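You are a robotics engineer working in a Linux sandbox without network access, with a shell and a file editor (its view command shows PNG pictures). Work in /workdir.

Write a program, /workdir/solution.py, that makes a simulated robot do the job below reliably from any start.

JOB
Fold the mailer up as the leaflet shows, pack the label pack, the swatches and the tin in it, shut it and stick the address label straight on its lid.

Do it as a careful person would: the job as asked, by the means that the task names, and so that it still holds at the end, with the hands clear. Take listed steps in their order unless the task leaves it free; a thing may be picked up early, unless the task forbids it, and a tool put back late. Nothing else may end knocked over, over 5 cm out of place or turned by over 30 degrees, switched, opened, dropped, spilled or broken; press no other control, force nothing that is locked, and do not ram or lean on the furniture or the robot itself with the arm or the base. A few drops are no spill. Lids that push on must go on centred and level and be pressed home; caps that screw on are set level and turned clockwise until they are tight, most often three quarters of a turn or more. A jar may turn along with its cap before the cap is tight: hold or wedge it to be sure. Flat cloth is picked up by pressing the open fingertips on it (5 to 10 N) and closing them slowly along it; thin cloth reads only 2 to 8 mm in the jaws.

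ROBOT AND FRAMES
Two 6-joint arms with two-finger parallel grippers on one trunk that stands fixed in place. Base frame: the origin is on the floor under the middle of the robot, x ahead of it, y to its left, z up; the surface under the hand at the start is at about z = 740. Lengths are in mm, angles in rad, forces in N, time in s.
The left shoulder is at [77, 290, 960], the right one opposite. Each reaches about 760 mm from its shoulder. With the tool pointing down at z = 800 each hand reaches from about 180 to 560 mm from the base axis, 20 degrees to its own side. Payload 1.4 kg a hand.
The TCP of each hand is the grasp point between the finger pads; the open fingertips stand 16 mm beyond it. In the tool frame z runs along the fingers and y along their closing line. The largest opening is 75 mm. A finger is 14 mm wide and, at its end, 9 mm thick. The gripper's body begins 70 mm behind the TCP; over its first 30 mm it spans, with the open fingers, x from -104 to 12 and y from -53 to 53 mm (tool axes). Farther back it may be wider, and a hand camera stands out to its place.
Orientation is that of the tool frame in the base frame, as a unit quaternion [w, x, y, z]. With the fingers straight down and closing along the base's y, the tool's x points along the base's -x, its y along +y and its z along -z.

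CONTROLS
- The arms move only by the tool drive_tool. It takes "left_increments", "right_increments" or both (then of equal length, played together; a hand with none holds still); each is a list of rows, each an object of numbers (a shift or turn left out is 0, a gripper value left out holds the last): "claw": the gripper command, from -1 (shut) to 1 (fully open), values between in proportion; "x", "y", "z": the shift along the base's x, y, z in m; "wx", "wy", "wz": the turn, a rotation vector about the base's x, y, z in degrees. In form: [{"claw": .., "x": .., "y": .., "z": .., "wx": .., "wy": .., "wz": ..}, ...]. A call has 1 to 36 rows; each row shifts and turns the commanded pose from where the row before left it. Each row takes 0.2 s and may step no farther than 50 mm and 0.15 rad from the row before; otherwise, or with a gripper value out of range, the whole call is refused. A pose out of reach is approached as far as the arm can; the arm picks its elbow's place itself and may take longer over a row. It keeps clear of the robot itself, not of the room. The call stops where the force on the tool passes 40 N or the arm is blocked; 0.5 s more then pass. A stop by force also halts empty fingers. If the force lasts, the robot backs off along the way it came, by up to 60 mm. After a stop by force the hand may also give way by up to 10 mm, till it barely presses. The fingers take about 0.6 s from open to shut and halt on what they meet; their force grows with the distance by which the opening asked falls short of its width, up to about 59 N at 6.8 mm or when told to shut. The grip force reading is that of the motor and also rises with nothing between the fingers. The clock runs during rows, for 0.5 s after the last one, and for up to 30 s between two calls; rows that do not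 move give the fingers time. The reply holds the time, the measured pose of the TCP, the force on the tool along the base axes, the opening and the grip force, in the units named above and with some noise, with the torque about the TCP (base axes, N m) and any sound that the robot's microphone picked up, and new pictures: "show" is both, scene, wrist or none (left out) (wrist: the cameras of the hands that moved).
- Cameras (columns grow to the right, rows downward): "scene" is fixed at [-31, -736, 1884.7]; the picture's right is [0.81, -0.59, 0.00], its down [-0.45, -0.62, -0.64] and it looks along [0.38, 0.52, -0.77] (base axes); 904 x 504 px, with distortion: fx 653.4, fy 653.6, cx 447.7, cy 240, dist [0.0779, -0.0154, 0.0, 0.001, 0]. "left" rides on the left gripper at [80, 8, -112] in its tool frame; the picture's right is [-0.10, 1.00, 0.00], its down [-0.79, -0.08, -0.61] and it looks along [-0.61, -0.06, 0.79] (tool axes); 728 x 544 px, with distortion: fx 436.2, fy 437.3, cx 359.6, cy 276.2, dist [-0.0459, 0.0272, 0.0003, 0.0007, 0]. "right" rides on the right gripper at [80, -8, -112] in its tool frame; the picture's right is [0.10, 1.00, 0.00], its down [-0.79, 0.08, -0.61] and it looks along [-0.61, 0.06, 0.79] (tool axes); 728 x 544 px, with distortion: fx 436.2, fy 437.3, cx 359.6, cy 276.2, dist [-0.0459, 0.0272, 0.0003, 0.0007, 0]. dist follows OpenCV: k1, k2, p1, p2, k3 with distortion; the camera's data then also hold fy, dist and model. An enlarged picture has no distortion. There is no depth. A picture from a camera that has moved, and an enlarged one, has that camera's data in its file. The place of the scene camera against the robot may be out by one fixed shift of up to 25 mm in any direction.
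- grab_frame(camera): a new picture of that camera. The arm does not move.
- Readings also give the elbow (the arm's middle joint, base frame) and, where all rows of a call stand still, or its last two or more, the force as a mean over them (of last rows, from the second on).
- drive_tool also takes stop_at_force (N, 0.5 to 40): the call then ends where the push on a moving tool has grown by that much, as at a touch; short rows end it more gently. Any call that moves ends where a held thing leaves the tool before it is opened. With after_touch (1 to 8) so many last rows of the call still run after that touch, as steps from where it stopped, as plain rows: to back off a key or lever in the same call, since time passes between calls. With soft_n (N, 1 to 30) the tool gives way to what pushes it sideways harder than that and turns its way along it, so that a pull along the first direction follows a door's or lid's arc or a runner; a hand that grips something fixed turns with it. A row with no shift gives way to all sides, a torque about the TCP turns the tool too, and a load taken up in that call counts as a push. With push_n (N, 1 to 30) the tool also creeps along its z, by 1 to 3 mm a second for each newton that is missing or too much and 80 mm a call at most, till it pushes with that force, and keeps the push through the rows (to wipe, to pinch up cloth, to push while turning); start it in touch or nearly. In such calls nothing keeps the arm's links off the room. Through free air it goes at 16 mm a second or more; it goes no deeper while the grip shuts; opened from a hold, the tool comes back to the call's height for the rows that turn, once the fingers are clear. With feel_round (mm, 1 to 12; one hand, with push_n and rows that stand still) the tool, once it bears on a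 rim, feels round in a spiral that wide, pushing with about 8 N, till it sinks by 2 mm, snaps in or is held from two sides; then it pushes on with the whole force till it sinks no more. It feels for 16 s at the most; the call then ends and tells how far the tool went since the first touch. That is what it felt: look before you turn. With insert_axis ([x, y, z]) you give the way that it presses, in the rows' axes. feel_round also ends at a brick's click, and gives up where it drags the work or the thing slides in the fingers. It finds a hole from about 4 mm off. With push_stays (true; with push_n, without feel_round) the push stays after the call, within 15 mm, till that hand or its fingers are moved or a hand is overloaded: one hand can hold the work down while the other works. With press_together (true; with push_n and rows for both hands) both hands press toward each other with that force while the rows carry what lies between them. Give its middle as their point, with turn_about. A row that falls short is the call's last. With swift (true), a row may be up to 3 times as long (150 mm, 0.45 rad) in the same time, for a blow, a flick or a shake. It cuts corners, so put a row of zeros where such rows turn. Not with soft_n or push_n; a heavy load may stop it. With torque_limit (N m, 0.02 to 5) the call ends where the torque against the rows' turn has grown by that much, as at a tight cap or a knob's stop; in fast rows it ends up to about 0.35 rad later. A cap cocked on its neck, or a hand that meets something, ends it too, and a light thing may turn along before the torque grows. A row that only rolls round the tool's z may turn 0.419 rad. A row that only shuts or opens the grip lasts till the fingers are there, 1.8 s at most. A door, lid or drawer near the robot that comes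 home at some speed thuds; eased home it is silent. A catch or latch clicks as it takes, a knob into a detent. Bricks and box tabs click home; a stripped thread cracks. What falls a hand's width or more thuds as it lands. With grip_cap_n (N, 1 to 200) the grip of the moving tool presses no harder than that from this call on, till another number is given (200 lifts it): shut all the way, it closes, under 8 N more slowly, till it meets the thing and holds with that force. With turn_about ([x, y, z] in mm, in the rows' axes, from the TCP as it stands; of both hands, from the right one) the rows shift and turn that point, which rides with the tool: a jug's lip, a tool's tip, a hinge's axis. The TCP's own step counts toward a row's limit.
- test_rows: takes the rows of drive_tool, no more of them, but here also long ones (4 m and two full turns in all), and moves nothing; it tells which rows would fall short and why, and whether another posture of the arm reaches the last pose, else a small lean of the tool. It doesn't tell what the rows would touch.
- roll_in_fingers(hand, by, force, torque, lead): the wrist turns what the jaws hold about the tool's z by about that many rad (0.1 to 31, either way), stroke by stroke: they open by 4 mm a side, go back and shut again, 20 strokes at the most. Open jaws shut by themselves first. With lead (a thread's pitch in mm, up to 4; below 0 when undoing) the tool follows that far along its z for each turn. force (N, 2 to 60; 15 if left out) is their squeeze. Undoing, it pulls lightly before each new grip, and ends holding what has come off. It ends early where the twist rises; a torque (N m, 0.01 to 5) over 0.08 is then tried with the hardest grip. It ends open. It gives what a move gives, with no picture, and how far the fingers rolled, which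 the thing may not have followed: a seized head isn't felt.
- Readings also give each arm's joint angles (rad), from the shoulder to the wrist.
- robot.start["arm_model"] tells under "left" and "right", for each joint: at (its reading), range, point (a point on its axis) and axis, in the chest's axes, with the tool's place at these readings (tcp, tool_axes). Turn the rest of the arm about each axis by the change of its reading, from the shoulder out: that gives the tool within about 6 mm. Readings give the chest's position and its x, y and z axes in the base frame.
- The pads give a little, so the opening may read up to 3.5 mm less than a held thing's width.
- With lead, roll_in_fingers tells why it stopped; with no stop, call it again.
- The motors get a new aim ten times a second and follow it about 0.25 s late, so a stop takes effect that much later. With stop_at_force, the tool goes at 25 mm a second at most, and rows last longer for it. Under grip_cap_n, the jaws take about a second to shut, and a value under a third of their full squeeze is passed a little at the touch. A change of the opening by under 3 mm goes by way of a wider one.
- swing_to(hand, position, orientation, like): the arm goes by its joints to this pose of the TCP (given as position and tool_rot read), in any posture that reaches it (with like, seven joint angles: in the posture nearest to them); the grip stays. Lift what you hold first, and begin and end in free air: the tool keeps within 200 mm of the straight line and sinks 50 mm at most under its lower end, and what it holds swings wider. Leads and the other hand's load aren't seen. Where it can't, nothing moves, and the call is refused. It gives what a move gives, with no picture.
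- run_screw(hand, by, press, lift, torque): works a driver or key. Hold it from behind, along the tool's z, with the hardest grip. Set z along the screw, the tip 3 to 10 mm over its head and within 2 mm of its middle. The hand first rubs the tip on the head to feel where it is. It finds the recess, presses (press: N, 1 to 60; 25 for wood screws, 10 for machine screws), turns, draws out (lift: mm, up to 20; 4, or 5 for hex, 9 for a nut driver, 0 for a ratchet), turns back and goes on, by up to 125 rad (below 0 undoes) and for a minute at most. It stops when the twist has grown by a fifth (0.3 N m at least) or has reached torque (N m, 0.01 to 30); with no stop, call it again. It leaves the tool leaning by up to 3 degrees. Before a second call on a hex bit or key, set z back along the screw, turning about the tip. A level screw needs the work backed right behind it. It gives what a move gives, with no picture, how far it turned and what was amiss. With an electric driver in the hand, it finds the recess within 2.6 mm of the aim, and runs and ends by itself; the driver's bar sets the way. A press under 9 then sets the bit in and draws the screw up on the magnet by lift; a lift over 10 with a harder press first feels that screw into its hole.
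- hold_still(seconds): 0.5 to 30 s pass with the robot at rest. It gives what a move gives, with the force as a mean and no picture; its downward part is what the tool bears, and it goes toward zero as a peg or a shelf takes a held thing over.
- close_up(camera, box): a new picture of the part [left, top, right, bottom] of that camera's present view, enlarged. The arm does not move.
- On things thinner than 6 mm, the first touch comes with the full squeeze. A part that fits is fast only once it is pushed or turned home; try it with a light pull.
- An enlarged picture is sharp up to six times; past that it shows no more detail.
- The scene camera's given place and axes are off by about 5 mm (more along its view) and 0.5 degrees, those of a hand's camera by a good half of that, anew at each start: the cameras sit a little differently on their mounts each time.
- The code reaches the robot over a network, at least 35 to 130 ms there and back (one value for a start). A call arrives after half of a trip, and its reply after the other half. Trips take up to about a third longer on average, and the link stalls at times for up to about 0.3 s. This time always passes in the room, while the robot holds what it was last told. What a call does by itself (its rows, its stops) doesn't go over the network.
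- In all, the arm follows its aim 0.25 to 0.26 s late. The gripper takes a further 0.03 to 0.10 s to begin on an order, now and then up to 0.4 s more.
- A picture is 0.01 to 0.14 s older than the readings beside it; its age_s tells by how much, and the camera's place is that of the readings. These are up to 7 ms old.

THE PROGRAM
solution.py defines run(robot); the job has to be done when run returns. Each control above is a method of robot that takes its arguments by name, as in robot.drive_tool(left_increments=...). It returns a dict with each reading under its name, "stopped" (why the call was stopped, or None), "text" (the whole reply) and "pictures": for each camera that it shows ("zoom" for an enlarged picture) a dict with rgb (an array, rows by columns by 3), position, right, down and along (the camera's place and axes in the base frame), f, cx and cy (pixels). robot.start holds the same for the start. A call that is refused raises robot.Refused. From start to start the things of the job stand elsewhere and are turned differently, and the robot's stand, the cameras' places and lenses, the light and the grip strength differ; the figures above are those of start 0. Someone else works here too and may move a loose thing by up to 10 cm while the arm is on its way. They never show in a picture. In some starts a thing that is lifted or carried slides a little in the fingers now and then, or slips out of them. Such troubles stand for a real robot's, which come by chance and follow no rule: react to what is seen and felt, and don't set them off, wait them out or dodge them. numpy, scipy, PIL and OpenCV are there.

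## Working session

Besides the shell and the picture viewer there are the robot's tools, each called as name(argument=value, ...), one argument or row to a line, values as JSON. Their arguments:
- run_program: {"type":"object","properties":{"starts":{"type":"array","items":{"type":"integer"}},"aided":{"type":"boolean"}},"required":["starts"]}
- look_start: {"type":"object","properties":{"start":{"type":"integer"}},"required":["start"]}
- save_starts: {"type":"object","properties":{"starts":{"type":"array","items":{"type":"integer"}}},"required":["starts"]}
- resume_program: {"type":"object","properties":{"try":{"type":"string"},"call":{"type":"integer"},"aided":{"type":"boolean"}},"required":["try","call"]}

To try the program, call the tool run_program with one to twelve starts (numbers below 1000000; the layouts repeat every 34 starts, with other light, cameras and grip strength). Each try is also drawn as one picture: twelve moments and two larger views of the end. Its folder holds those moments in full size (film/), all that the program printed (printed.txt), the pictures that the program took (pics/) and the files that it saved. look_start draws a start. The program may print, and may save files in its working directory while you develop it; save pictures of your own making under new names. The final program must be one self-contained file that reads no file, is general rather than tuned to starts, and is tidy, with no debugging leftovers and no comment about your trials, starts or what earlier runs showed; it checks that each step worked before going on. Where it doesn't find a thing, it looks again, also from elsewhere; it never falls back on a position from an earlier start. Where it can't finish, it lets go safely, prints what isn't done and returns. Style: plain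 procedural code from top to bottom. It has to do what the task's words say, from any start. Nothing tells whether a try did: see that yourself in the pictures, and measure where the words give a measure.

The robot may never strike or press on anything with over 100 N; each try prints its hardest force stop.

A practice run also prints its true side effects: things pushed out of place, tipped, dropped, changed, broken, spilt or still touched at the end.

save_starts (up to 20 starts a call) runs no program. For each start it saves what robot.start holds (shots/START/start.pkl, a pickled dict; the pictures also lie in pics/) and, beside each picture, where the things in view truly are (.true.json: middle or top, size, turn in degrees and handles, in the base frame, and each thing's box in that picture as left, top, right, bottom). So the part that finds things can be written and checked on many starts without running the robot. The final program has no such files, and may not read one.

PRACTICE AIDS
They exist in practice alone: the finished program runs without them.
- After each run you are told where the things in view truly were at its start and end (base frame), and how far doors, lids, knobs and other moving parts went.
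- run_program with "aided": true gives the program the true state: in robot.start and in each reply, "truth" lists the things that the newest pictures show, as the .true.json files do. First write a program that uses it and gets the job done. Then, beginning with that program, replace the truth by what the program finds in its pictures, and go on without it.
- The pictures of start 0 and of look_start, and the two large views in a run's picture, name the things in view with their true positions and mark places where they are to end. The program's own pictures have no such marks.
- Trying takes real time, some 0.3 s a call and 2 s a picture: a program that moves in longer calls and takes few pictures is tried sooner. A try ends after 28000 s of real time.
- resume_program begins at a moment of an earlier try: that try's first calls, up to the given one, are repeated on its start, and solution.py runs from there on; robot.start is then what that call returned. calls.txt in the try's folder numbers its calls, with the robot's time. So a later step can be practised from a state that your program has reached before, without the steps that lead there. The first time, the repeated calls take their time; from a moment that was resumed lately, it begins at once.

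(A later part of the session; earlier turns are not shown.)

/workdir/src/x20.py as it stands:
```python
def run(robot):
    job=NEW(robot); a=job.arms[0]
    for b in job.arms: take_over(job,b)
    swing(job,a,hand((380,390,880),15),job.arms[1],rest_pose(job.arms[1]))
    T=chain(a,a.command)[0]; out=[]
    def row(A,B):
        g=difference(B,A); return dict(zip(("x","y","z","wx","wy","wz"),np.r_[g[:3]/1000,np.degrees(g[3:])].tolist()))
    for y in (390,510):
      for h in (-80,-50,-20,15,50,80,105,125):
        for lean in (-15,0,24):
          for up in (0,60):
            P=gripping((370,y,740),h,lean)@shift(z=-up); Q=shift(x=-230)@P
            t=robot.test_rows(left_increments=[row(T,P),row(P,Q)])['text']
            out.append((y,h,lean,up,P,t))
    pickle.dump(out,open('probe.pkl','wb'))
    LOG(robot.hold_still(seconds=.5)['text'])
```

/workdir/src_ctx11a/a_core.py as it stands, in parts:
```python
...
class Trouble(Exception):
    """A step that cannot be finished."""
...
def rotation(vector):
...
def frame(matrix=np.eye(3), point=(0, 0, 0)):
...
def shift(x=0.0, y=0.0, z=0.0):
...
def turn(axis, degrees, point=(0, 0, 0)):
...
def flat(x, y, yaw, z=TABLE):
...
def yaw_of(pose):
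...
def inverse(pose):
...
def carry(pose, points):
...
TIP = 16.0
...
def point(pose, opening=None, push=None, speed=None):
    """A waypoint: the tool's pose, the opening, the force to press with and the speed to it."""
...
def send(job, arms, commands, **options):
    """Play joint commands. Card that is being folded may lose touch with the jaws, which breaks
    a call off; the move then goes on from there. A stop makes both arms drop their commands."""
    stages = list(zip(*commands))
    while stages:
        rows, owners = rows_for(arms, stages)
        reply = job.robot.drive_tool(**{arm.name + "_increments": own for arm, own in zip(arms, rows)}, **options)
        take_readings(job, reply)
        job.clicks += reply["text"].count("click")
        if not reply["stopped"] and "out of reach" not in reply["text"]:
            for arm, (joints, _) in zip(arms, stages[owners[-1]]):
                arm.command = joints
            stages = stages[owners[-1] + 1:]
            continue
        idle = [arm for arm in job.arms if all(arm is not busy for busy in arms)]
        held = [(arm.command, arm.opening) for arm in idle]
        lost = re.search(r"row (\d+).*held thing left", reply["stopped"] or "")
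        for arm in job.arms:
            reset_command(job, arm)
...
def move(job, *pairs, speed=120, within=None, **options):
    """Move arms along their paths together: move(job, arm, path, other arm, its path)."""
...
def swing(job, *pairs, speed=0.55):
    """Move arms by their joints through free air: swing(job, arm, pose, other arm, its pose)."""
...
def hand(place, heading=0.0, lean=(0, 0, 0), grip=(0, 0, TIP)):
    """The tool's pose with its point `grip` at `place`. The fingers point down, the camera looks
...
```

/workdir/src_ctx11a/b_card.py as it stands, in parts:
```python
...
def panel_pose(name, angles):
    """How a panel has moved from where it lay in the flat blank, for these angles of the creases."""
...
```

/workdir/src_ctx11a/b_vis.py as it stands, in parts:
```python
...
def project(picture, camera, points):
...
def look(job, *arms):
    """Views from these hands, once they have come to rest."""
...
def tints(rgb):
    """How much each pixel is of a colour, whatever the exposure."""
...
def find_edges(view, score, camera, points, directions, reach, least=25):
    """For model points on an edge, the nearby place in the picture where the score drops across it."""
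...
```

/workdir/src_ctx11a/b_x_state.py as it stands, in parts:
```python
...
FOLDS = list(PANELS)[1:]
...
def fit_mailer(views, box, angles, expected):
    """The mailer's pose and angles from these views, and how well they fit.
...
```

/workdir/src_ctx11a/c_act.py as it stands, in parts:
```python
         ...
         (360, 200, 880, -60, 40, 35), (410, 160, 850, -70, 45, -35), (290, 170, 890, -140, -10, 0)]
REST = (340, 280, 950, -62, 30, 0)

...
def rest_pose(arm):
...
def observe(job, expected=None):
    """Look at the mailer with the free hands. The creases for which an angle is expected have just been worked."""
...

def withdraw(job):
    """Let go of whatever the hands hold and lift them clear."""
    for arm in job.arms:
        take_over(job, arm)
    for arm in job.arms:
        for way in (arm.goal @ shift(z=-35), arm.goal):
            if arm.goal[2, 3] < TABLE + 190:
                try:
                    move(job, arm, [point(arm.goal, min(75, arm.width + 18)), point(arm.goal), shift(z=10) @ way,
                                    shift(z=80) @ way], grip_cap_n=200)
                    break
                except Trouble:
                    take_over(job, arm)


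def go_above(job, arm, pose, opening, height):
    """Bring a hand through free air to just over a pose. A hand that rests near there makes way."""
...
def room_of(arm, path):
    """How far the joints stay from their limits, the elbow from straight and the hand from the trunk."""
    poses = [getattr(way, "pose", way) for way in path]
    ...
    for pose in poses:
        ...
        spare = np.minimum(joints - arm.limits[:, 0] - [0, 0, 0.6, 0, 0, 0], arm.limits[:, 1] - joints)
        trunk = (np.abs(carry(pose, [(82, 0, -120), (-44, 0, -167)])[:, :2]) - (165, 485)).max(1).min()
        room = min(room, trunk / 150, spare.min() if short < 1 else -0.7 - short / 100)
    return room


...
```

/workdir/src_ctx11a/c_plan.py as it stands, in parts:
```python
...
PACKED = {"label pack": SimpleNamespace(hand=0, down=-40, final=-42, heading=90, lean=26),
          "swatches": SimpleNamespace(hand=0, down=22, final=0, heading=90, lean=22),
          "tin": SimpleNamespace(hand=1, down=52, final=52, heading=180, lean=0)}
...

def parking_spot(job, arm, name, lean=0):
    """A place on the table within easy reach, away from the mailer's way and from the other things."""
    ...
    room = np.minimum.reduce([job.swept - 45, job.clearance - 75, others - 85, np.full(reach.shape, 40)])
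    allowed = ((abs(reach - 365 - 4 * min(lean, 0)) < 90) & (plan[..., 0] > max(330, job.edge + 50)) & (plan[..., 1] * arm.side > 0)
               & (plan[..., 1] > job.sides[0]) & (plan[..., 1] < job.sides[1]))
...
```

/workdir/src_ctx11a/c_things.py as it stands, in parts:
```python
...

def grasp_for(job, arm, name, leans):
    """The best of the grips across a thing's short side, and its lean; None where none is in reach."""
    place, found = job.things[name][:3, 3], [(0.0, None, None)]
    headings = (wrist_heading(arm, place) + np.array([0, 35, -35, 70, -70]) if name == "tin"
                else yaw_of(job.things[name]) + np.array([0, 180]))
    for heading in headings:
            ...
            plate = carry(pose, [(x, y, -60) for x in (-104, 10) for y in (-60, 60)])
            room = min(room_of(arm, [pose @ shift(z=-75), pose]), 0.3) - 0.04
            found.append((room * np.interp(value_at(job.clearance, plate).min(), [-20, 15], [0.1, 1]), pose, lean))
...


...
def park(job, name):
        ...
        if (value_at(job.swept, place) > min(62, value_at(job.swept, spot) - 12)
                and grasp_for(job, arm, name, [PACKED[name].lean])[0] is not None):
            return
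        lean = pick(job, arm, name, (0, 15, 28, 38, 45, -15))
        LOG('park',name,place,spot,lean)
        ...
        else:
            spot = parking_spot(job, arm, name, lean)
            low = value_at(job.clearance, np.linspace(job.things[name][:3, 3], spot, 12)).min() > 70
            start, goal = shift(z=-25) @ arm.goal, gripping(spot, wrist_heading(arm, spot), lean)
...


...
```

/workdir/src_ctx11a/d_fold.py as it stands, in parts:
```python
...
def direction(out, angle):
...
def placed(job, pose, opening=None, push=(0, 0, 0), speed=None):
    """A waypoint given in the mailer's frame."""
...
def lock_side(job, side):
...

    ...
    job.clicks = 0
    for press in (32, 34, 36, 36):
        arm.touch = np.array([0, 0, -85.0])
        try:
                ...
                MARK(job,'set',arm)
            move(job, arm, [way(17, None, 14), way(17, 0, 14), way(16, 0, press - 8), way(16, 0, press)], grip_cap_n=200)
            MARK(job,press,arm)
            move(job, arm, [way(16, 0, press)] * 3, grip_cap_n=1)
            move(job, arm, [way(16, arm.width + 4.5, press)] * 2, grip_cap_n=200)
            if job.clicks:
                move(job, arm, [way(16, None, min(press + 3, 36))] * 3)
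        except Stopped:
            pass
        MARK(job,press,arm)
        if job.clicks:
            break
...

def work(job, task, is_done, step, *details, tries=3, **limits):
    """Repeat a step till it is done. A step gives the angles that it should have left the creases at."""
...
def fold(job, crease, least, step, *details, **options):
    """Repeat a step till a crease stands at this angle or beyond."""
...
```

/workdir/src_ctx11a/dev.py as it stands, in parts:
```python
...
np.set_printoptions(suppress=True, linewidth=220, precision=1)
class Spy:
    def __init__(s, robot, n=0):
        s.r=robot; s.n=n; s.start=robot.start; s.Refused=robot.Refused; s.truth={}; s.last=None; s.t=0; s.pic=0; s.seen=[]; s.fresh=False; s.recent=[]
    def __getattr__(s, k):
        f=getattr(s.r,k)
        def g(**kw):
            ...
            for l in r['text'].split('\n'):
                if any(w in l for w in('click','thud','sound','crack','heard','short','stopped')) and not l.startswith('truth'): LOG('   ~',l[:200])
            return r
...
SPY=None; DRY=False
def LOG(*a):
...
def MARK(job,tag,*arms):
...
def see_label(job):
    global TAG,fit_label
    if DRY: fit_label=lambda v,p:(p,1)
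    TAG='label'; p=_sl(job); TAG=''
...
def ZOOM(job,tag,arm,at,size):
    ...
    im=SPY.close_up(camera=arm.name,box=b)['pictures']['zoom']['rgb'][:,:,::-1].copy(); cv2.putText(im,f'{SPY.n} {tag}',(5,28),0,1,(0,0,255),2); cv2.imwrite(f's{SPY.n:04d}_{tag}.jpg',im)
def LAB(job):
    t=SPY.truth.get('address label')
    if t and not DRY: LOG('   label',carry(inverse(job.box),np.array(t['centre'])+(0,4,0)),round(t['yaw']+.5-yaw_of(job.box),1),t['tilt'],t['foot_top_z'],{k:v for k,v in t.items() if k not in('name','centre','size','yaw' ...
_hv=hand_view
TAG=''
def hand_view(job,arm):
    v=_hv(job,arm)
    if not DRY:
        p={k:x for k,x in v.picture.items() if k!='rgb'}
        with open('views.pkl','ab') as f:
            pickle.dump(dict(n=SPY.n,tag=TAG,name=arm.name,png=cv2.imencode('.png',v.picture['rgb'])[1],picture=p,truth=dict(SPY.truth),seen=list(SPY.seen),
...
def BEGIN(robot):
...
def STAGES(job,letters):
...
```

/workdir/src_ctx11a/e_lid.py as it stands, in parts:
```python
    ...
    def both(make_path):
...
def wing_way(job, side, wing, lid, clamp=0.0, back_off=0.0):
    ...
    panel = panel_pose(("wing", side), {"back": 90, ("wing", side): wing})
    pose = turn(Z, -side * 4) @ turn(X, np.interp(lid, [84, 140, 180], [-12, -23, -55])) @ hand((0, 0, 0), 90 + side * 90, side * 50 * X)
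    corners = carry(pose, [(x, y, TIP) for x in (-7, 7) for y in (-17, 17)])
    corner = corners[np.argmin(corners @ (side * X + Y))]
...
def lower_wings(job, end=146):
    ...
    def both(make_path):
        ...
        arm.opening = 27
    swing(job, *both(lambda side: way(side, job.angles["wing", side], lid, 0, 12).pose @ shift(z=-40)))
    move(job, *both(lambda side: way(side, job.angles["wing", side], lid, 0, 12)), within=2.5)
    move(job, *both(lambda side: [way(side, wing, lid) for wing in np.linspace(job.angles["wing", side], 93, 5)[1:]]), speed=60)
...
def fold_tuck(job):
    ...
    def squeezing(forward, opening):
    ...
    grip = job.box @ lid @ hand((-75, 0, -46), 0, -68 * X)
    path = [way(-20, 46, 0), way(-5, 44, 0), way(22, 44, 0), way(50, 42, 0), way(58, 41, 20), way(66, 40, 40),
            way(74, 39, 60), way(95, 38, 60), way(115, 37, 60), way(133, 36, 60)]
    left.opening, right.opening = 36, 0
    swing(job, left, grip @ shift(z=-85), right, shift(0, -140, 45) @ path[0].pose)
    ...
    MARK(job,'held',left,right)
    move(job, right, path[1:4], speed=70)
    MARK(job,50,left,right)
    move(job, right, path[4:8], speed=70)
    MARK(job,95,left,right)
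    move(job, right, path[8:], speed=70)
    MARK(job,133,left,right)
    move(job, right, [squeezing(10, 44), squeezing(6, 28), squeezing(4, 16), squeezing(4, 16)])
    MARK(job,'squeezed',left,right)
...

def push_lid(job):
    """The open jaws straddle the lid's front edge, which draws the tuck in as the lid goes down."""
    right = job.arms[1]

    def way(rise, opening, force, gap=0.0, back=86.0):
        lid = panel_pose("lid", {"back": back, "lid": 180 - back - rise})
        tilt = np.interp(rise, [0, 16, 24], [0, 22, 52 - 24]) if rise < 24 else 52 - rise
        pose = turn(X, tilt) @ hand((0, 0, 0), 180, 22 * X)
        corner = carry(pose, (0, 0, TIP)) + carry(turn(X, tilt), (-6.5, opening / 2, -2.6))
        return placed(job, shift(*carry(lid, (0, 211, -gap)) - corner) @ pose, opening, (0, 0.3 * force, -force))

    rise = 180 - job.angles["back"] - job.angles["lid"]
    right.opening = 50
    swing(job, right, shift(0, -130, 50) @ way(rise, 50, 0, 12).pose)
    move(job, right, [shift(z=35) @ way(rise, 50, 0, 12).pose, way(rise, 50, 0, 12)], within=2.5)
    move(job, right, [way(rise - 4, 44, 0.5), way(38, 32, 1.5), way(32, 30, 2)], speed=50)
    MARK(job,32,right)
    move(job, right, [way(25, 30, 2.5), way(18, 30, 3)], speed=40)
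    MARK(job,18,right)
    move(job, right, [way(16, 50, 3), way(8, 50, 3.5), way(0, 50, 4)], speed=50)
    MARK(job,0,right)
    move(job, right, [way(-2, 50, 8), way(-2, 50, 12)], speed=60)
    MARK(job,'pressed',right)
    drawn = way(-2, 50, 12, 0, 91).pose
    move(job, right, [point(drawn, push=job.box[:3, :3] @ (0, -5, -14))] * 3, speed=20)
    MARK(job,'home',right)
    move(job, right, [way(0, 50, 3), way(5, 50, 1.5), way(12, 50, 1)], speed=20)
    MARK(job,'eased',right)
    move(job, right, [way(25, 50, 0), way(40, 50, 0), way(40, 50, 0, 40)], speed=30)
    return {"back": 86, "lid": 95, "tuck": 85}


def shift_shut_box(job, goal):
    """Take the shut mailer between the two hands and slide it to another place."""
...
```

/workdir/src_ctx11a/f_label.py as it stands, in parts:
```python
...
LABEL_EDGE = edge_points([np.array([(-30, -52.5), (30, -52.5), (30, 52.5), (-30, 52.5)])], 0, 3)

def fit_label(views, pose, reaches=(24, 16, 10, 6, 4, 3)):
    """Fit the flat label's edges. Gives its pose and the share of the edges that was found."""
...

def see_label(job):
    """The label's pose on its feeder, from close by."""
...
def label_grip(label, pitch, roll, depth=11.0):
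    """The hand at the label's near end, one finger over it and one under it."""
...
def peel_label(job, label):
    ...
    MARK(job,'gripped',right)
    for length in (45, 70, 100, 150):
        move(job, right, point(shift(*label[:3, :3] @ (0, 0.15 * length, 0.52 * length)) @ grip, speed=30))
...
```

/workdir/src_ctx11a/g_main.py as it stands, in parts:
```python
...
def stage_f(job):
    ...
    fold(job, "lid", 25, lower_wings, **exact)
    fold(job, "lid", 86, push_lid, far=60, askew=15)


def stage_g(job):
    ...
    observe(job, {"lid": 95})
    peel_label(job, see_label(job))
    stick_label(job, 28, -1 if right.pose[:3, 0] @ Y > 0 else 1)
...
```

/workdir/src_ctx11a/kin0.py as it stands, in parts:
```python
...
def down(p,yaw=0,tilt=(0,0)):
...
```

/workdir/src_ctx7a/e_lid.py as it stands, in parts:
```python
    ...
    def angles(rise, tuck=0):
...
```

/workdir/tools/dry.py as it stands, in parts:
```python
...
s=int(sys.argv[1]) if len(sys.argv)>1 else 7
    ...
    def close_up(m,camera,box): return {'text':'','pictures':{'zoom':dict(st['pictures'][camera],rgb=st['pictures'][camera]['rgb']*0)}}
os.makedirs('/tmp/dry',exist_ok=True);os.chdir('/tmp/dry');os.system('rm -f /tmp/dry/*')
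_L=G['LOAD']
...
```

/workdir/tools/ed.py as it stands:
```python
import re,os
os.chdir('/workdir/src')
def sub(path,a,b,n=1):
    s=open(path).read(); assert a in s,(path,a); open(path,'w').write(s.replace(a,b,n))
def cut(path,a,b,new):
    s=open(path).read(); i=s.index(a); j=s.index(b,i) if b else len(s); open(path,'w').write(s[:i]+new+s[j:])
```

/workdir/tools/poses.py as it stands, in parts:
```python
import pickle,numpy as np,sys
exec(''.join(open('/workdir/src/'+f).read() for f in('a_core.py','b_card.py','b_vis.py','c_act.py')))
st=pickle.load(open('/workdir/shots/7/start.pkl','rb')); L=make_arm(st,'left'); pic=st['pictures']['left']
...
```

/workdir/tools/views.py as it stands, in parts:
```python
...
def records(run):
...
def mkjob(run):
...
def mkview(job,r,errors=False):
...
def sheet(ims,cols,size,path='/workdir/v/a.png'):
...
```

```bash
cd /workdir; cat > /tmp/e.py <<'E'
exec(open('/workdir/tools/ed.py').read())
cut('f_label.py','def fit_label','def see_label','''def fit_label(views, pose, hanging=False):
    """Fit the edges of the label, or of its far end if it hangs. Gives its pose and the share that was found."""
    points, directions = (part[LABEL_EDGE[0][:, 1] > (12 if hanging else -60)] for part in LABEL_EDGE)
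    spread = (9, 9, 3, 0.1, 0.02, 0.1) if hanging else (9, 9, 0.3, 0.002, 0.002, 0.15)
    papers = [np.where(view.hidden, np.nan, cv2.morphologyEx(view.tints["white"] * 255, cv2.MORPH_CLOSE, np.ones((9, 9))))
              for view in views]
    change = np.zeros(6)

    def moved(change):
        return pose @ frame(rotation(change[3:]), change[:3])

    def misses(change):
        places = carry(moved(change), points)
        return np.concatenate([((found - project(view.picture, view.camera, places)) * normals).sum(1)[good]
                               for view, (found, normals, good, _) in zip(views, matches)] + [change / spread])

    for reach in (30, 24, 16, 10, 6, 4, 3):
        matches = [find_edges(view, paper, view.camera, carry(moved(change), points),
                              directions @ moved(change)[:3, :3].T, reach, 18) for view, paper in zip(views, papers)]
        change = least_squares(misses, change, loss="cauchy", f_scale=reach / 4, x_scale=spread).x
    return moved(change), np.sum(np.abs(misses(change)[:-6]) < 1.5) / max(len(points) / 2, sum(match[3].sum() for match in matches))


''')
E
python3 /tmp/e.py; cat > tools/hang.py <<'E'
exec(open('/workdir/tools/views.py').read())
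ims=[]
for run in sys.argv[1:]:
    job=mkjob(run); R=records(run)
    for tag in ('hang','end'):
        rs=[r for r in R if r['tag']==tag]
        if not rs: continue
        V=[mkview(job,r,True) for r in rs]; r=rs[-1]; box=r['box']; ang=r['angles']; T=r['truth']
        m=T['mailer']; TB=flat(*m['centre'][:2],m['yaw']); L=T['address label']
        print(run,tag,'truth centre',carry(inverse(TB),L['centre']),round(L['yaw']-m['yaw'],1),np.array(L['foot_top_z'])-740, 'lid',carry(inverse(TB),T['lid']['centre']),'model',carry(panel_pose('lid',ang),(20,179.2,0)))
        for fix in(0,1):
            b=box
            if fix: b,a2,sh=fit_mailer(V,box,ang,{}); print('   box',(inverse(box)@b)[:3,3],round(yaw_of(inverse(box)@b),1),round(sh,2))
            if tag=='hang':
                tip=carry(job.arms[1].pose,TIP*Z); p0=shift(*tip)@frame(box[:3,:3])@shift(0,74,-59)@turn(X,-44)@shift(y=-52.5)
            else: p0=b@shift(20,5,63)
            p,sh=fit_label(V,p0,tag=='hang'); q=inverse(b)@p
            print('  ',fix,'share',round(sh,2),'centre',q[:3,3],'far',carry(q,(0,52.5,0)),'start',carry(inverse(b)@p0,(0,52.5,0)),'rot',np.degrees(Rotation.from_matrix(q[:3,:3]).as_euler('xyz')))
        for v in V:
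            im=v.picture['rgb'].copy()
            for P,c in((p0,(255,0,0)),(p,(0,0,255))):
                for x in project(v.picture,v.camera,carry(P,LABEL_EDGE[0])): cv2.circle(im,tuple(map(int,x)),1,c,-1)
            ims.append(im)
sheet(ims,min(len(ims),4),(364,272))
E
python3 -W ignore tools/hang.py 089_start12 089_start4
```

```text
089_start12 hang truth centre [ 25.7  12.1 109. ] -1.0 [ 78. 141.] lid [-0.   8.2 62. ] model [20.   8.9 63.1]
   0 share 1.0 centre [ 22.6  14.4 114.3] far [22.4 53.3 79.1] start [20.7 55.2 77.9] rot [-42.2   0.5  -0.2]
   box [-28.5  -3.2   0. ] 0.4 0.32
   1 share 1.0 centre [ 51.2  17.3 114.3] far [51.2 56.2 79.1] start [49.6 58.1 77.9] rot [-42.2   0.5  -0.5]
089_start12 end truth centre [27.2 -2.2 63. ] -1.0 [61. 66.] lid [ 0.4  6.1 62. ] model [20.   8.9 63.1]
   0 share 1.0 centre [28.9 -5.4 62.9] far [29.9 47.  65.1] start [20.  57.5 63. ] rot [ 2.4 -0.4 -1.2]
   box [-3.  -8.3  0. ] -0.2 0.7
   1 share 1.0 centre [31.9  3.  62.9] far [32.8 55.4 65.1] start [20.  57.5 63. ] rot [ 2.4 -0.4 -1. ]
089_start4 hang truth centre [ 24.  15. 105.] 0.0 [ 72. 137.] lid [ 0.1  9.2 76. ] model [20.   9.1 76.6]
   0 share 1.0 centre [ 22.   18.5 109. ] far [22.9 56.9 73.1] start [22.9 54.9 73.7] rot [-43.1  -0.6  -0.8]
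   box [-29.8   0.2   0. ] -0.1 0.34
   1 share 1.0 centre [ 51.8  18.4 109. ] far [52.6 56.7 73.1] start [52.7 54.8 73.7] rot [-43.1  -0.6  -0.7]
089_start4 end truth centre [24.2 -0.4 69. ] -1.0 [66. 72.] lid [ 0.1  1.  67. ] model [20.   9.1 76.6]
   0 share 0.52 centre [10.1  7.  63. ] far [14.1 59.4 63.1] start [20.  57.5 63. ] rot [ 0.1 -1.8 -4.4]
   box [-24.1 -23.7   0. ] -6.1 0.68
   1 share 1.0 centre [26.2  1.9 69. ] far [26.8 54.4 66.4] start [20.  57.5 63. ] rot [-2.8 -0.1 -0.7]
```

```bash
cd /workdir; tail -22 runs/090_start30/log.txt | cut -c1-60 | tr '\n' '|'; cat > /tmp/e.py <<'E'
exec(open('/workdir/tools/ed.py').read())
# overload
sub('a_core.py','''        if not reply["stopped"] and "out of reach" not in reply["text"]:
''','''        overloaded = max(np.linalg.norm(arm.force) for arm in job.arms) > 38
        if not (reply["stopped"] or overloaded or "out of reach" in reply["text"]):
''')
sub('d_fold.py','''    for press in (32, 34, 36, 36):
''','''    for force in (31, 33, 35, 35):
''')
sub('d_fold.py','''            move(job, arm, [way(17, None, 14), way(17, 0, 14), way(16, 0, press - 8), way(16, 0, press)], grip_cap_n=200)
            MARK(job,press,arm)
''','''            move(job, arm, [way(17, None, 14), way(17, 0, 14), way(16, 0, 19), way(16, 0, 24)], grip_cap_n=200)
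            press = 24 + np.clip(force - np.linalg.norm(arm.force), 3, 12)
            move(job, arm, [way(16, 0, press / 2 + 12), way(16, 0, press)])
            MARK(job,round(press),arm)
''')
sub('d_fold.py','''                move(job, arm, [way(16, None, min(press + 3, 36))] * 3)
        except Stopped:
            pass
        MARK(job,press,arm)
''','''                move(job, arm, [way(16, None, press + 2)] * 3)
        except Stopped:
            pass
        MARK(job,force,arm)
''')
sub('d_fold.py','''            withdraw(job)
            observe(job, job.angles)
''','''            withdraw(job)
            observe(job, {name: job.angles[name] for name in FOLDS if is_loose(job, name)})
''')
sub('d_fold.py','''def work(job''','''def is_loose(job, name):
    """Whether a crease can still move: a locked side wall holds its ears, and by them the front and back."""
    if name in ("front", "back"):
        return not job.locked
    return name in ("lid", "tuck") or name[0] == "wing" or name[1] not in job.locked


def work(job''')
# body
sub('c_act.py','''        trunk = (np.abs(carry(pose, [(82, 0, -120), (-44, 0, -167)])[:, :2]) - (165, 485)).max(1).min()
''','''        trunk = (np.abs(carry(pose, BULK)[:, :2]) - (170, 485)).max(1).min()
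''')
sub('c_act.py','''REST = (''','''BULK = [(85, 0, -120), (-44, 0, -167)] + [(x, y, -75) for x in (-104, 10) for y in (-53, 53)]
REST = (''')
sub('c_things.py','''def grasp_for(job, arm, name, leans):''','''def grasp_for(job, arm, name, leans, least=0.04):''')
sub('c_things.py','''    place, found = job.things[name][:3, 3], [(0.0, None, None)]
''','''    place, found = job.things[name][:3, 3], [(0.0, None, None)]
    place = place + X * np.interp(place[0], [240, 265], [10, 0])
''')
sub('c_things.py','0.3) - 0.04','0.3) - least')
sub('c_things.py','[PACKED[name].lean])[0] is not None','[PACKED[name].lean], 0.14)[0] is not None')
# wings
sub('e_lid.py','''    pose = turn(Z, -side * 4) @ turn(X, np.interp(lid, [84, 140, 180], [-12, -23, -55])) @ hand((0, 0, 0), 90 + side * 90, side * 50 * X)
''','''    tilt = np.interp(lid, [84, 140, 180], [-12, -23, -55]) + np.interp(wing, [40, 85], [12, 0])
    pose = turn(Z, -side * 4) @ turn(X, tilt) @ hand((0, 0, 0), 90 + side * 90, side * 50 * X)
''')
sub('e_lid.py','''    swing(job, *both(lambda side: way(side, job.angles["wing", side], lid, 0, 12).pose @ shift(z=-40)))
''','''    swing(job, *both(lambda side: shift(*job.box[:3, 0] * side * 40) @ way(side, job.angles["wing", side], lid, 0, 12).pose))
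''')
# tuck
sub('e_lid.py','''    path = [way(-20, 46, 0), way(-5, 44, 0), way(22, 44, 0), way(50, 42, 0), way(58, 41, 20), way(66, 40, 40),
            way(74, 39, 60), way(95, 38, 60), way(115, 37, 60), way(133, 36, 60)]
''','''    path = [way(-20, 46, 0), way(-5, 43, 0), way(25, 45, 0, 1.4), way(45, 52, 0, 1.6), way(60, 49, 0, 1.5),
            way(65, 45, 20, 1.3), way(70, 42, 40), way(76, 40, 60), way(95, 38, 60), way(115, 37, 60), way(133, 36, 60)]
''')
sub('e_lid.py','''    move(job, right, path[1:4], speed=70)
    MARK(job,50,left,right)
    move(job, right, path[4:8], speed=70)
    MARK(job,95,left,right)
    move(job, right, path[8:], speed=70)
''','''    move(job, right, path[1:4], speed=70)
    MARK(job,45,left,right)
    move(job, right, path[4:5], speed=70)
    MARK(job,60,left,right)
    move(job, right, path[5:], speed=70)
''')
sub('e_lid.py','squeezing(4, 16), squeezing(4, 16)]','squeezing(4, 14), squeezing(4, 14)]')
cut('e_lid.py','def push_lid','def shift_shut_box','''def push_lid(job):
    """The open jaws straddle the lid's front edge, which draws the tuck in as the lid goes down."""
    right = job.arms[1]

    def way(rise, opening, force, gap=0.0):
        lid = panel_pose("lid", {"back": job.angles["back"], "lid": 180 - job.angles["back"] - rise})
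        tilt = np.interp(rise, [0, 16, 24], [0, 22, 28]) if rise < 24 else 52 - rise
        pose = turn(X, tilt) @ hand((0, 0, 0), 180, 22 * X)
        corner = carry(pose, (0, 0, TIP)) + carry(turn(X, tilt), (-6.5, opening / 2, -2.6))
        return placed(job, shift(*carry(lid, (0, 206, -gap)) - corner) @ pose, opening, (0, 0.3 * force, -force))

    rise = max(42, 180 - job.angles["back"] - job.angles["lid"])
    right.opening = 56
    swing(job, right, shift(0, -130, 50) @ way(rise, 56, 0, 12).pose)
    move(job, right, [shift(z=35) @ way(rise, 56, 0, 12).pose, way(rise, 56, 0, 12)], within=2)
    move(job, right, [way(rise - 2, 46, 0.5), way(39, 34, 1.5), way(34, 30, 2)], speed=50)
    MARK(job,34,right)
    move(job, right, [way(27, 30, 2.5)], speed=40)
    MARK(job,27,right)
    move(job, right, [way(20, 30, 3)], speed=40)
    MARK(job,20,right)
    move(job, right, [way(19, 42, 3), way(17, 54, 3), way(8, 54, 3.5), way(0, 54, 4)], speed=50)
    MARK(job,0,right)
    move(job, right, [way(-2, 54, 8), way(-2, 54, 12), way(-2, 54, 12)], speed=60)
    MARK(job,'pressed',right)
    move(job, right, [way(0, 54, 3), way(5, 54, 1.5), way(12, 54, 1)], speed=20)
    move(job, right, [way(25, 54, 0), way(40, 54, 0), way(40, 54, 0, 40)], speed=30)
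    return {"lid": 97, "tuck": 82}


''')
# label
sub('f_label.py','''    right = job.arms[1]
    back = shift(*label[:3, :3] @ (0, -30, 0))
    grips = [label_grip(label, pitch, roll) for pitch in (28, 34, 40, 46) for roll in (-1, 1)]
    grip = max(grips, key=lambda grip: min(0.15, room_of(right, [back @ grip, grip, shift(z=70) @ grip])))
''','''    """Draw the label up off its feeder. Gives the side that the hand's camera is on."""
    right = job.arms[1]
    back = shift(*label[:3, :3] @ (0, -30, 0))
    grips = [(label_grip(label, pitch, roll), roll) for pitch in (28, 34, 40, 46) for roll in (-1, 1)]
    grip, roll = max(grips, key=lambda way: min(0.15, room_of(right, [back @ way[0], way[0], shift(z=70) @ way[0]])))
''')
cut('f_label.py','    for length in (45, 70, 100, 150)',None,'''    move(job, right, [shift(*label[:3, :3] @ (0, 0.15 * length, 0.52 * length)) @ grip for length in (45, 150)], speed=30)
    return roll


def label_spot(job):
    """The place on the shut lid where the leaflet shows the label."""
    return job.box @ shift(*carry(panel_pose("lid", job.angles), (20, 180.2, 0)))


def look_at_spot(job):
    left, views = job.arms[0], []
    left.opening = 0
    for heading, lean in ((0, (-28, 0, 0)), (40, (-8, -22, 0))):
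        swing(job, left, label_spot(job) @ hand((0, 35, 10), heading, lean, (0, 0, 150)))
        views += look(job, left)
    return views


def holding(spot, roll, slope, lift=0.0, length=94.5):
    """The hand with the label, whose far edge lies on the lid while the rest rises at this slope."""
    return spot @ hand((0, 52.5, 3 + lift) + length * direction(-Y, slope), 90 + roll * 90, -62 * Y)


def aim_label(job, roll):
    """Hold the label over the lid and see how it hangs. Gives the spot to aim at, or None if it isn't there."""
    right, spot = job.arms[1], label_spot(job)
    swing(job, right, holding(spot, roll, 39, 45))
    move(job, right, holding(spot, roll, 39, 14), within=1.5)
    views = look_at_spot(job)
    tip = frame(spot[:3, :3], carry(right.pose, TIP * Z))
    pose, share = fit_label(views, tip @ shift(0, 74, -59) @ turn(X, -43) @ shift(y=-52.5), hanging=True)
    hangs = flat(*carry(pose, 52.5 * Y)[:2], yaw_of(pose), spot[2, 3]) @ shift(y=-52.5)
    LOG('hangs',round(share,2),carry(inverse(spot)@pose,52.5*Y),round(yaw_of(inverse(spot)@pose),1)); LAB(job)
    return spot @ inverse(hangs) @ spot if share > 0.5 else None


def smooth_label(job, along):
    """Rub a half of the label on: the fingertips press on it and spread, which doesn't drag the mailer."""
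    left, spot = job.arms[0], label_spot(job)

    def way(across, height, opening=None, force=0.0):
        pose = hand((across, along, 3 + along * 0.05 + height), 0, (-30, -3, 0))
        return point(spot @ pose, opening, -force * Z)

    go_above(job, left, way(0, 10).pose, 0, 25)
    for across in (0, 21, -21):
        move(job, left, [way(across, 10, 0), point(way(across, 1).pose, speed=25), way(across, 0, 0, 4)]
             + [way(across, 0, opening, 7) for opening in (0, 13, 26, 40, 40)] + [way(across, 0, 40, 2), way(across, 10)])
    move(job, left, way(-21, 60))


def lay_label(job, aim, roll):
    """Lay the label down from its far edge on. The finger under it is peeled off while the other one holds it down."""
    left, right = job.arms

    def way(pitch, opening, height, back=0.0, force=0.0):
        under = np.array([0, -42 - back, height])
        pose = hand(under + direction(Y, 90 - pitch) * opening / 2, 90 + roll * 90, (pitch - 90) * Y)
        return point(aim @ pose, opening, -force * Z)

    move(job, right, holding(aim, roll, 39, 9), within=1.5)
    move(job, right, [holding(aim, roll, slope) for slope in (39, 36, 28, 18, 10, 5)], speed=27)
    MARK(job,'down',right); LAB(job)
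    smooth_label(job, 25)
    swing(job, left, rest_pose(left))
    move(job, right, [way(28, 0, 11), way(28, 10, 11), way(28, 10, 11)])
    move(job, right, [way(50, 10, 9), way(75, 10, 5), way(97, 10, 2)], speed=80)
    MARK(job,'steep',right); LAB(job)
    move(job, right, [way(97, 10, 0, 0, 3)] + [way(97, 10 + back, 0.12 * back, back, 6) for back in (0, 6, 12, 18, 24)], speed=20)
    move(job, right, [way(97, 34, 3, 24, 2), way(97, 34, 27, 24), way(97, 34, 70, 24)], speed=50)
    MARK(job,'free',right); LAB(job)


def stick_label(job):
    for _ in range(3):
        roll = peel_label(job, see_label(job))
        aim = aim_label(job, roll)
        if aim is not None:
            return lay_label(job, aim, roll)
        swing(job, job.arms[0], rest_pose(job.arms[0]))
    raise Trouble("the address label could not be taken from its feeder")


def check_label(job):
    pose, share = fit_label(look_at_spot(job), label_spot(job))
    off = inverse(label_spot(job)) @ pose
    LOG('final label',round(share,2),off[:3,3],round(yaw_of(off),1)); LAB(job)
    if share < 0.5 or np.linalg.norm(off[:2, 3]) > 15 or abs(yaw_of(off)) > 6:
        raise Trouble("the address label does not lie straight in its place")
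''')
cut('g_main.py','    peel_label(job, see_label(job))',None,'''    stick_label(job)
    observe(job, {"lid": 97})
    smooth_label(job, -25)
    observe(job, {"lid": 97})
    check_label(job)
    observe(job, {"lid": 97})
''')
sub('g_main.py','    right = job.arms[1]\n    shift_shut','    shift_shut')
sub('g_main.py','tries=5','tries=8',9)
sub('g_main.py','''    fold(job, "lid", 86, push_lid, far=60, askew=15)
''','''    work(job, "shut the lid", lambda: job.angles["lid"] > 88 and job.angles["tuck"] > 65, push_lid, far=60, askew=15)
''')
cut('dev.py','def LAB(job)','_hv=','''def LAB(job):
    T=SPY.truth; t=T.get('address label')
    if t and not DRY and 'lid' in T: m=T['mailer']; LOG('   label-goal',carry(inverse(flat(*T['lid']['centre'][:2],m['yaw'])),np.array(t['centre']))-(20,0,0),round((t['yaw']-m['yaw']+90)%180-90,1),np.array(t['foot_top_z'])-740)
_las=look_at_spot
def look_at_spot(job):
    global TAG
    TAG='hang' if job.arms[1].opening<1 else 'end'; v=_las(job); TAG=''
    if not DRY: ZOOM(job,'spot',job.arms[0],(20,10,70),85)
    return v
''')
sub('dev.py','fit_label=lambda v,p:(p,1)','fit_label=lambda v,p,hanging=0:(p,1)')
sub('dev.py',"if any(w in l for w in('click','thud','sound','crack','heard','short','stopped')) and not l.startswith('truth')","if l.strip() and not l.startswith(('truth','time','left_','right_','chest','picture','pics')) and (k=='drive_tool' and any(w in l for w in('click','thud','sound','crack','heard','short','stopped')) or not s.known(l))")
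sub('dev.py',"    def __getattr__(s, k):","    def known(s,l):\n        k=re.sub(r'[-\\d.]+','',l)[:25]; r=k in KNOWN; KNOWN.add(k); return r\n    def __getattr__(s, k):")
sub('dev.py',"class Spy:","KNOWN=set()\nclass Spy:")
open('x21.py','w').write('''def run(robot):
    global MARKS
    MARKS=not DRY
    STAGES(BEGIN(robot),'abcdefg')
''')
E
python3 /tmp/e.py; sed -i 's/grep .!!. log.txt | cut -c1-150 | tail -30/grep "'"'"'"'"'"'!!'"'"'"'"'"'" log.txt | cut -c1-150 | tail -30/' /dev/null; ./mk x21.py; export OMP_NUM_THREADS=1; for n in 30 22; do (JOB=/workdir/v/job$n.pkl python3 -W ignore tools/dry.py $n 2>&1 | grep -E '!!|EXC|time|rror' | tail -20) & done; wait
```

```text
[3 6s] time: 11.9|left_position: [386.5, 392.7, 899.3]|left_tool_rot: [0.016, -0.128, 0.992, -0.001]|left_wrist_force: [-0.3, 0.1, 1.7]|left_mean force: [-0.03, 0.02, 1.24]|left_moment: [0.02, 0.03, 0.01]|left_width: 75.2|left_grasp_force: 0.0|left_joint angles: [-0.278, 0.431, 0.0, 1.616, 1.063, 1.562,|left_elbow: [185.1, 334.8, 1201.5]|right_position: [344.4, -287.7, 973.7]|right_tool_rot: [0.242, -0.505, 0.82, 0.118]|right_wrist_force: [2.7, -0.1, 0.1]|right_mean force: [1.55, 0.23, 1.07]|right_moment: [-0.01, 0.07, -0.02]|right_width: 75.2|right_grasp_force: 0.1|right_joint angles: [-0.105, -0.134, 0.0, 1.991, 1.021, 1.08|right_elbow: [46.0, -297.3, 1224.1]|chest position: [0.1, -0.1, 959.8]|chest axes: [[1.0, 0.0, 0.0], [0.0, 1.0, 0.0], [0.0, 0.0, 1.|[14 24s] !! STAGES/stage_a/park hands 376  table 21 LIMIT left j4 0.00
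[15 27s] !! STAGES/stage_a/observe/look_from hands 382  table 95 LIMIT left j4 0.06
[239 379s] !! STAGES/stage_d/work/fold_side/roll_side/approach_edge hands 267  table 48 FEEDER right 11
[240 380s] !! STAGES/stage_d/work/fold_side/roll_side hands 84  table 49 FEEDER right 9
[425 655s] !! STAGES/stage_g/stick_label/aim_label/look_at_spot/look_at_spot hands 23 [  7 -11 -18] [ 10  47 -58] table 142
[419 657s] !! STAGES/stage_g/stick_label/aim_label/look_at_spot/look_at_spot hands 1 [  83    0 -120] [ -63  -52 -167] table 142
[422 659s] !! STAGES/stage_g/stick_label/lay_label hands 3 [  83    0 -120] [ -63  -52 -167] table 137
[423 660s] !! STAGES/stage_g/stick_label/lay_label hands 5 [  83    0 -120] [ -63  -52 -167] table 74
time 718
[14 24s] !! STAGES/stage_a/park hands 376  table 21 LIMIT left j4 0.00
[15 27s] !! STAGES/stage_a/observe/look_from hands 382  table 95 LIMIT left j4 0.06
[239 379s] !! STAGES/stage_d/work/fold_side/roll_side/approach_edge hands 267  table 48 FEEDER right 11
[240 380s] !! STAGES/stage_d/work/fold_side/roll_side hands 84  table 49 FEEDER right 9
[425 655s] !! STAGES/stage_g/stick_label/aim_label/look_at_spot/look_at_spot hands 23 [  7 -11 -18] [ 10  47 -58] table 142
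[419 657s] !! STAGES/stage_g/stick_label/aim_label/look_at_spot/look_at_spot hands 1 [  83    0 -120] [ -63  -52 -167] table 142
[422 659s] !! STAGES/stage_g/stick_label/lay_label hands 3 [  83    0 -120] [ -63  -52 -167] table 137
[423 660s] !! STAGES/stage_g/stick_label/lay_label hands 5 [  83    0 -120] [ -63  -52 -167] table 74
time 716sed: couldn't edit /dev/null: not a regular file
```

```bash
cd /workdir; cat > /tmp/e.py <<'E'
exec(open('/workdir/tools/ed.py').read())
sub('c_act.py','''        trunk = (np.abs(carry(pose, BULK)[:, :2]) - (170, 485)).max(1).min()
''','''        trunk = (np.abs(carry(pose, BULK)) - TRUNK).max(1).min()
''')
sub('c_act.py','''REST = (''','''TRUNK = [(170, 485, 850)] + [(170, 485, 1100)] * 5
REST = (''')
sub('c_things.py','(0, 15, 28, 38, 45, -15)','(0, 15, 28, 38, 45)')
sub('c_things.py','''            spot = parking_spot(job, arm, name, lean)
''','')
sub('c_plan.py','def parking_spot(job, arm, name, lean=0):','def parking_spot(job, arm, name):')
sub('c_plan.py','abs(reach - 365 - 4 * min(lean, 0)) < 90','abs(reach - 365) < 90')
sub('f_label.py','(40, (-8, -22, 0))','(-40, (-26, -4, 0))')
sub('../tools/dry.py',"os.makedirs('/tmp/dry',exist_ok=True);os.chdir('/tmp/dry');os.system('rm -f /tmp/dry/*')","os.makedirs(f'/tmp/dry{s}',exist_ok=True);os.chdir(f'/tmp/dry{s}');os.system(f'rm -f /tmp/dry{s}/*')")
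E
python3 /tmp/e.py; cat > dr <<'E'
#!/bin/bash
cd /workdir; export OMP_NUM_THREADS=1
for n in "$@"; do (JOB=/workdir/v/job$n.pkl python3 -W ignore tools/dry.py $n 2>&1 | grep -E '!!|EXC|time|rror|Trouble' | sed 's/STAGES.//' | tail -12 > /tmp/dr$n.txt) & done; wait
for n in "$@"; do echo "# $n"; cat /tmp/dr$n.txt; done
E
chmod +x dr; ./mk x21.py; ./dr 30 22; grep -E 'park|TROUBLE' /tmp/dry30/log.txt | grep -v '!!'
```

```text
# 30
[239 377s] !! stage_d/work/fold_side/roll_side/approach_edge hands 267  table 48 FEEDER right 11
[240 378s] !! stage_d/work/fold_side/roll_side hands 84  table 49 FEEDER right 9
time 712
# 22
time 716
[6 6s] park label pack [242.6 514.8 740. ] [332. 512. 740.] 0
[12 18s] park swatches [232.5 389.1 740. ] [424. 424. 740.] 0
```

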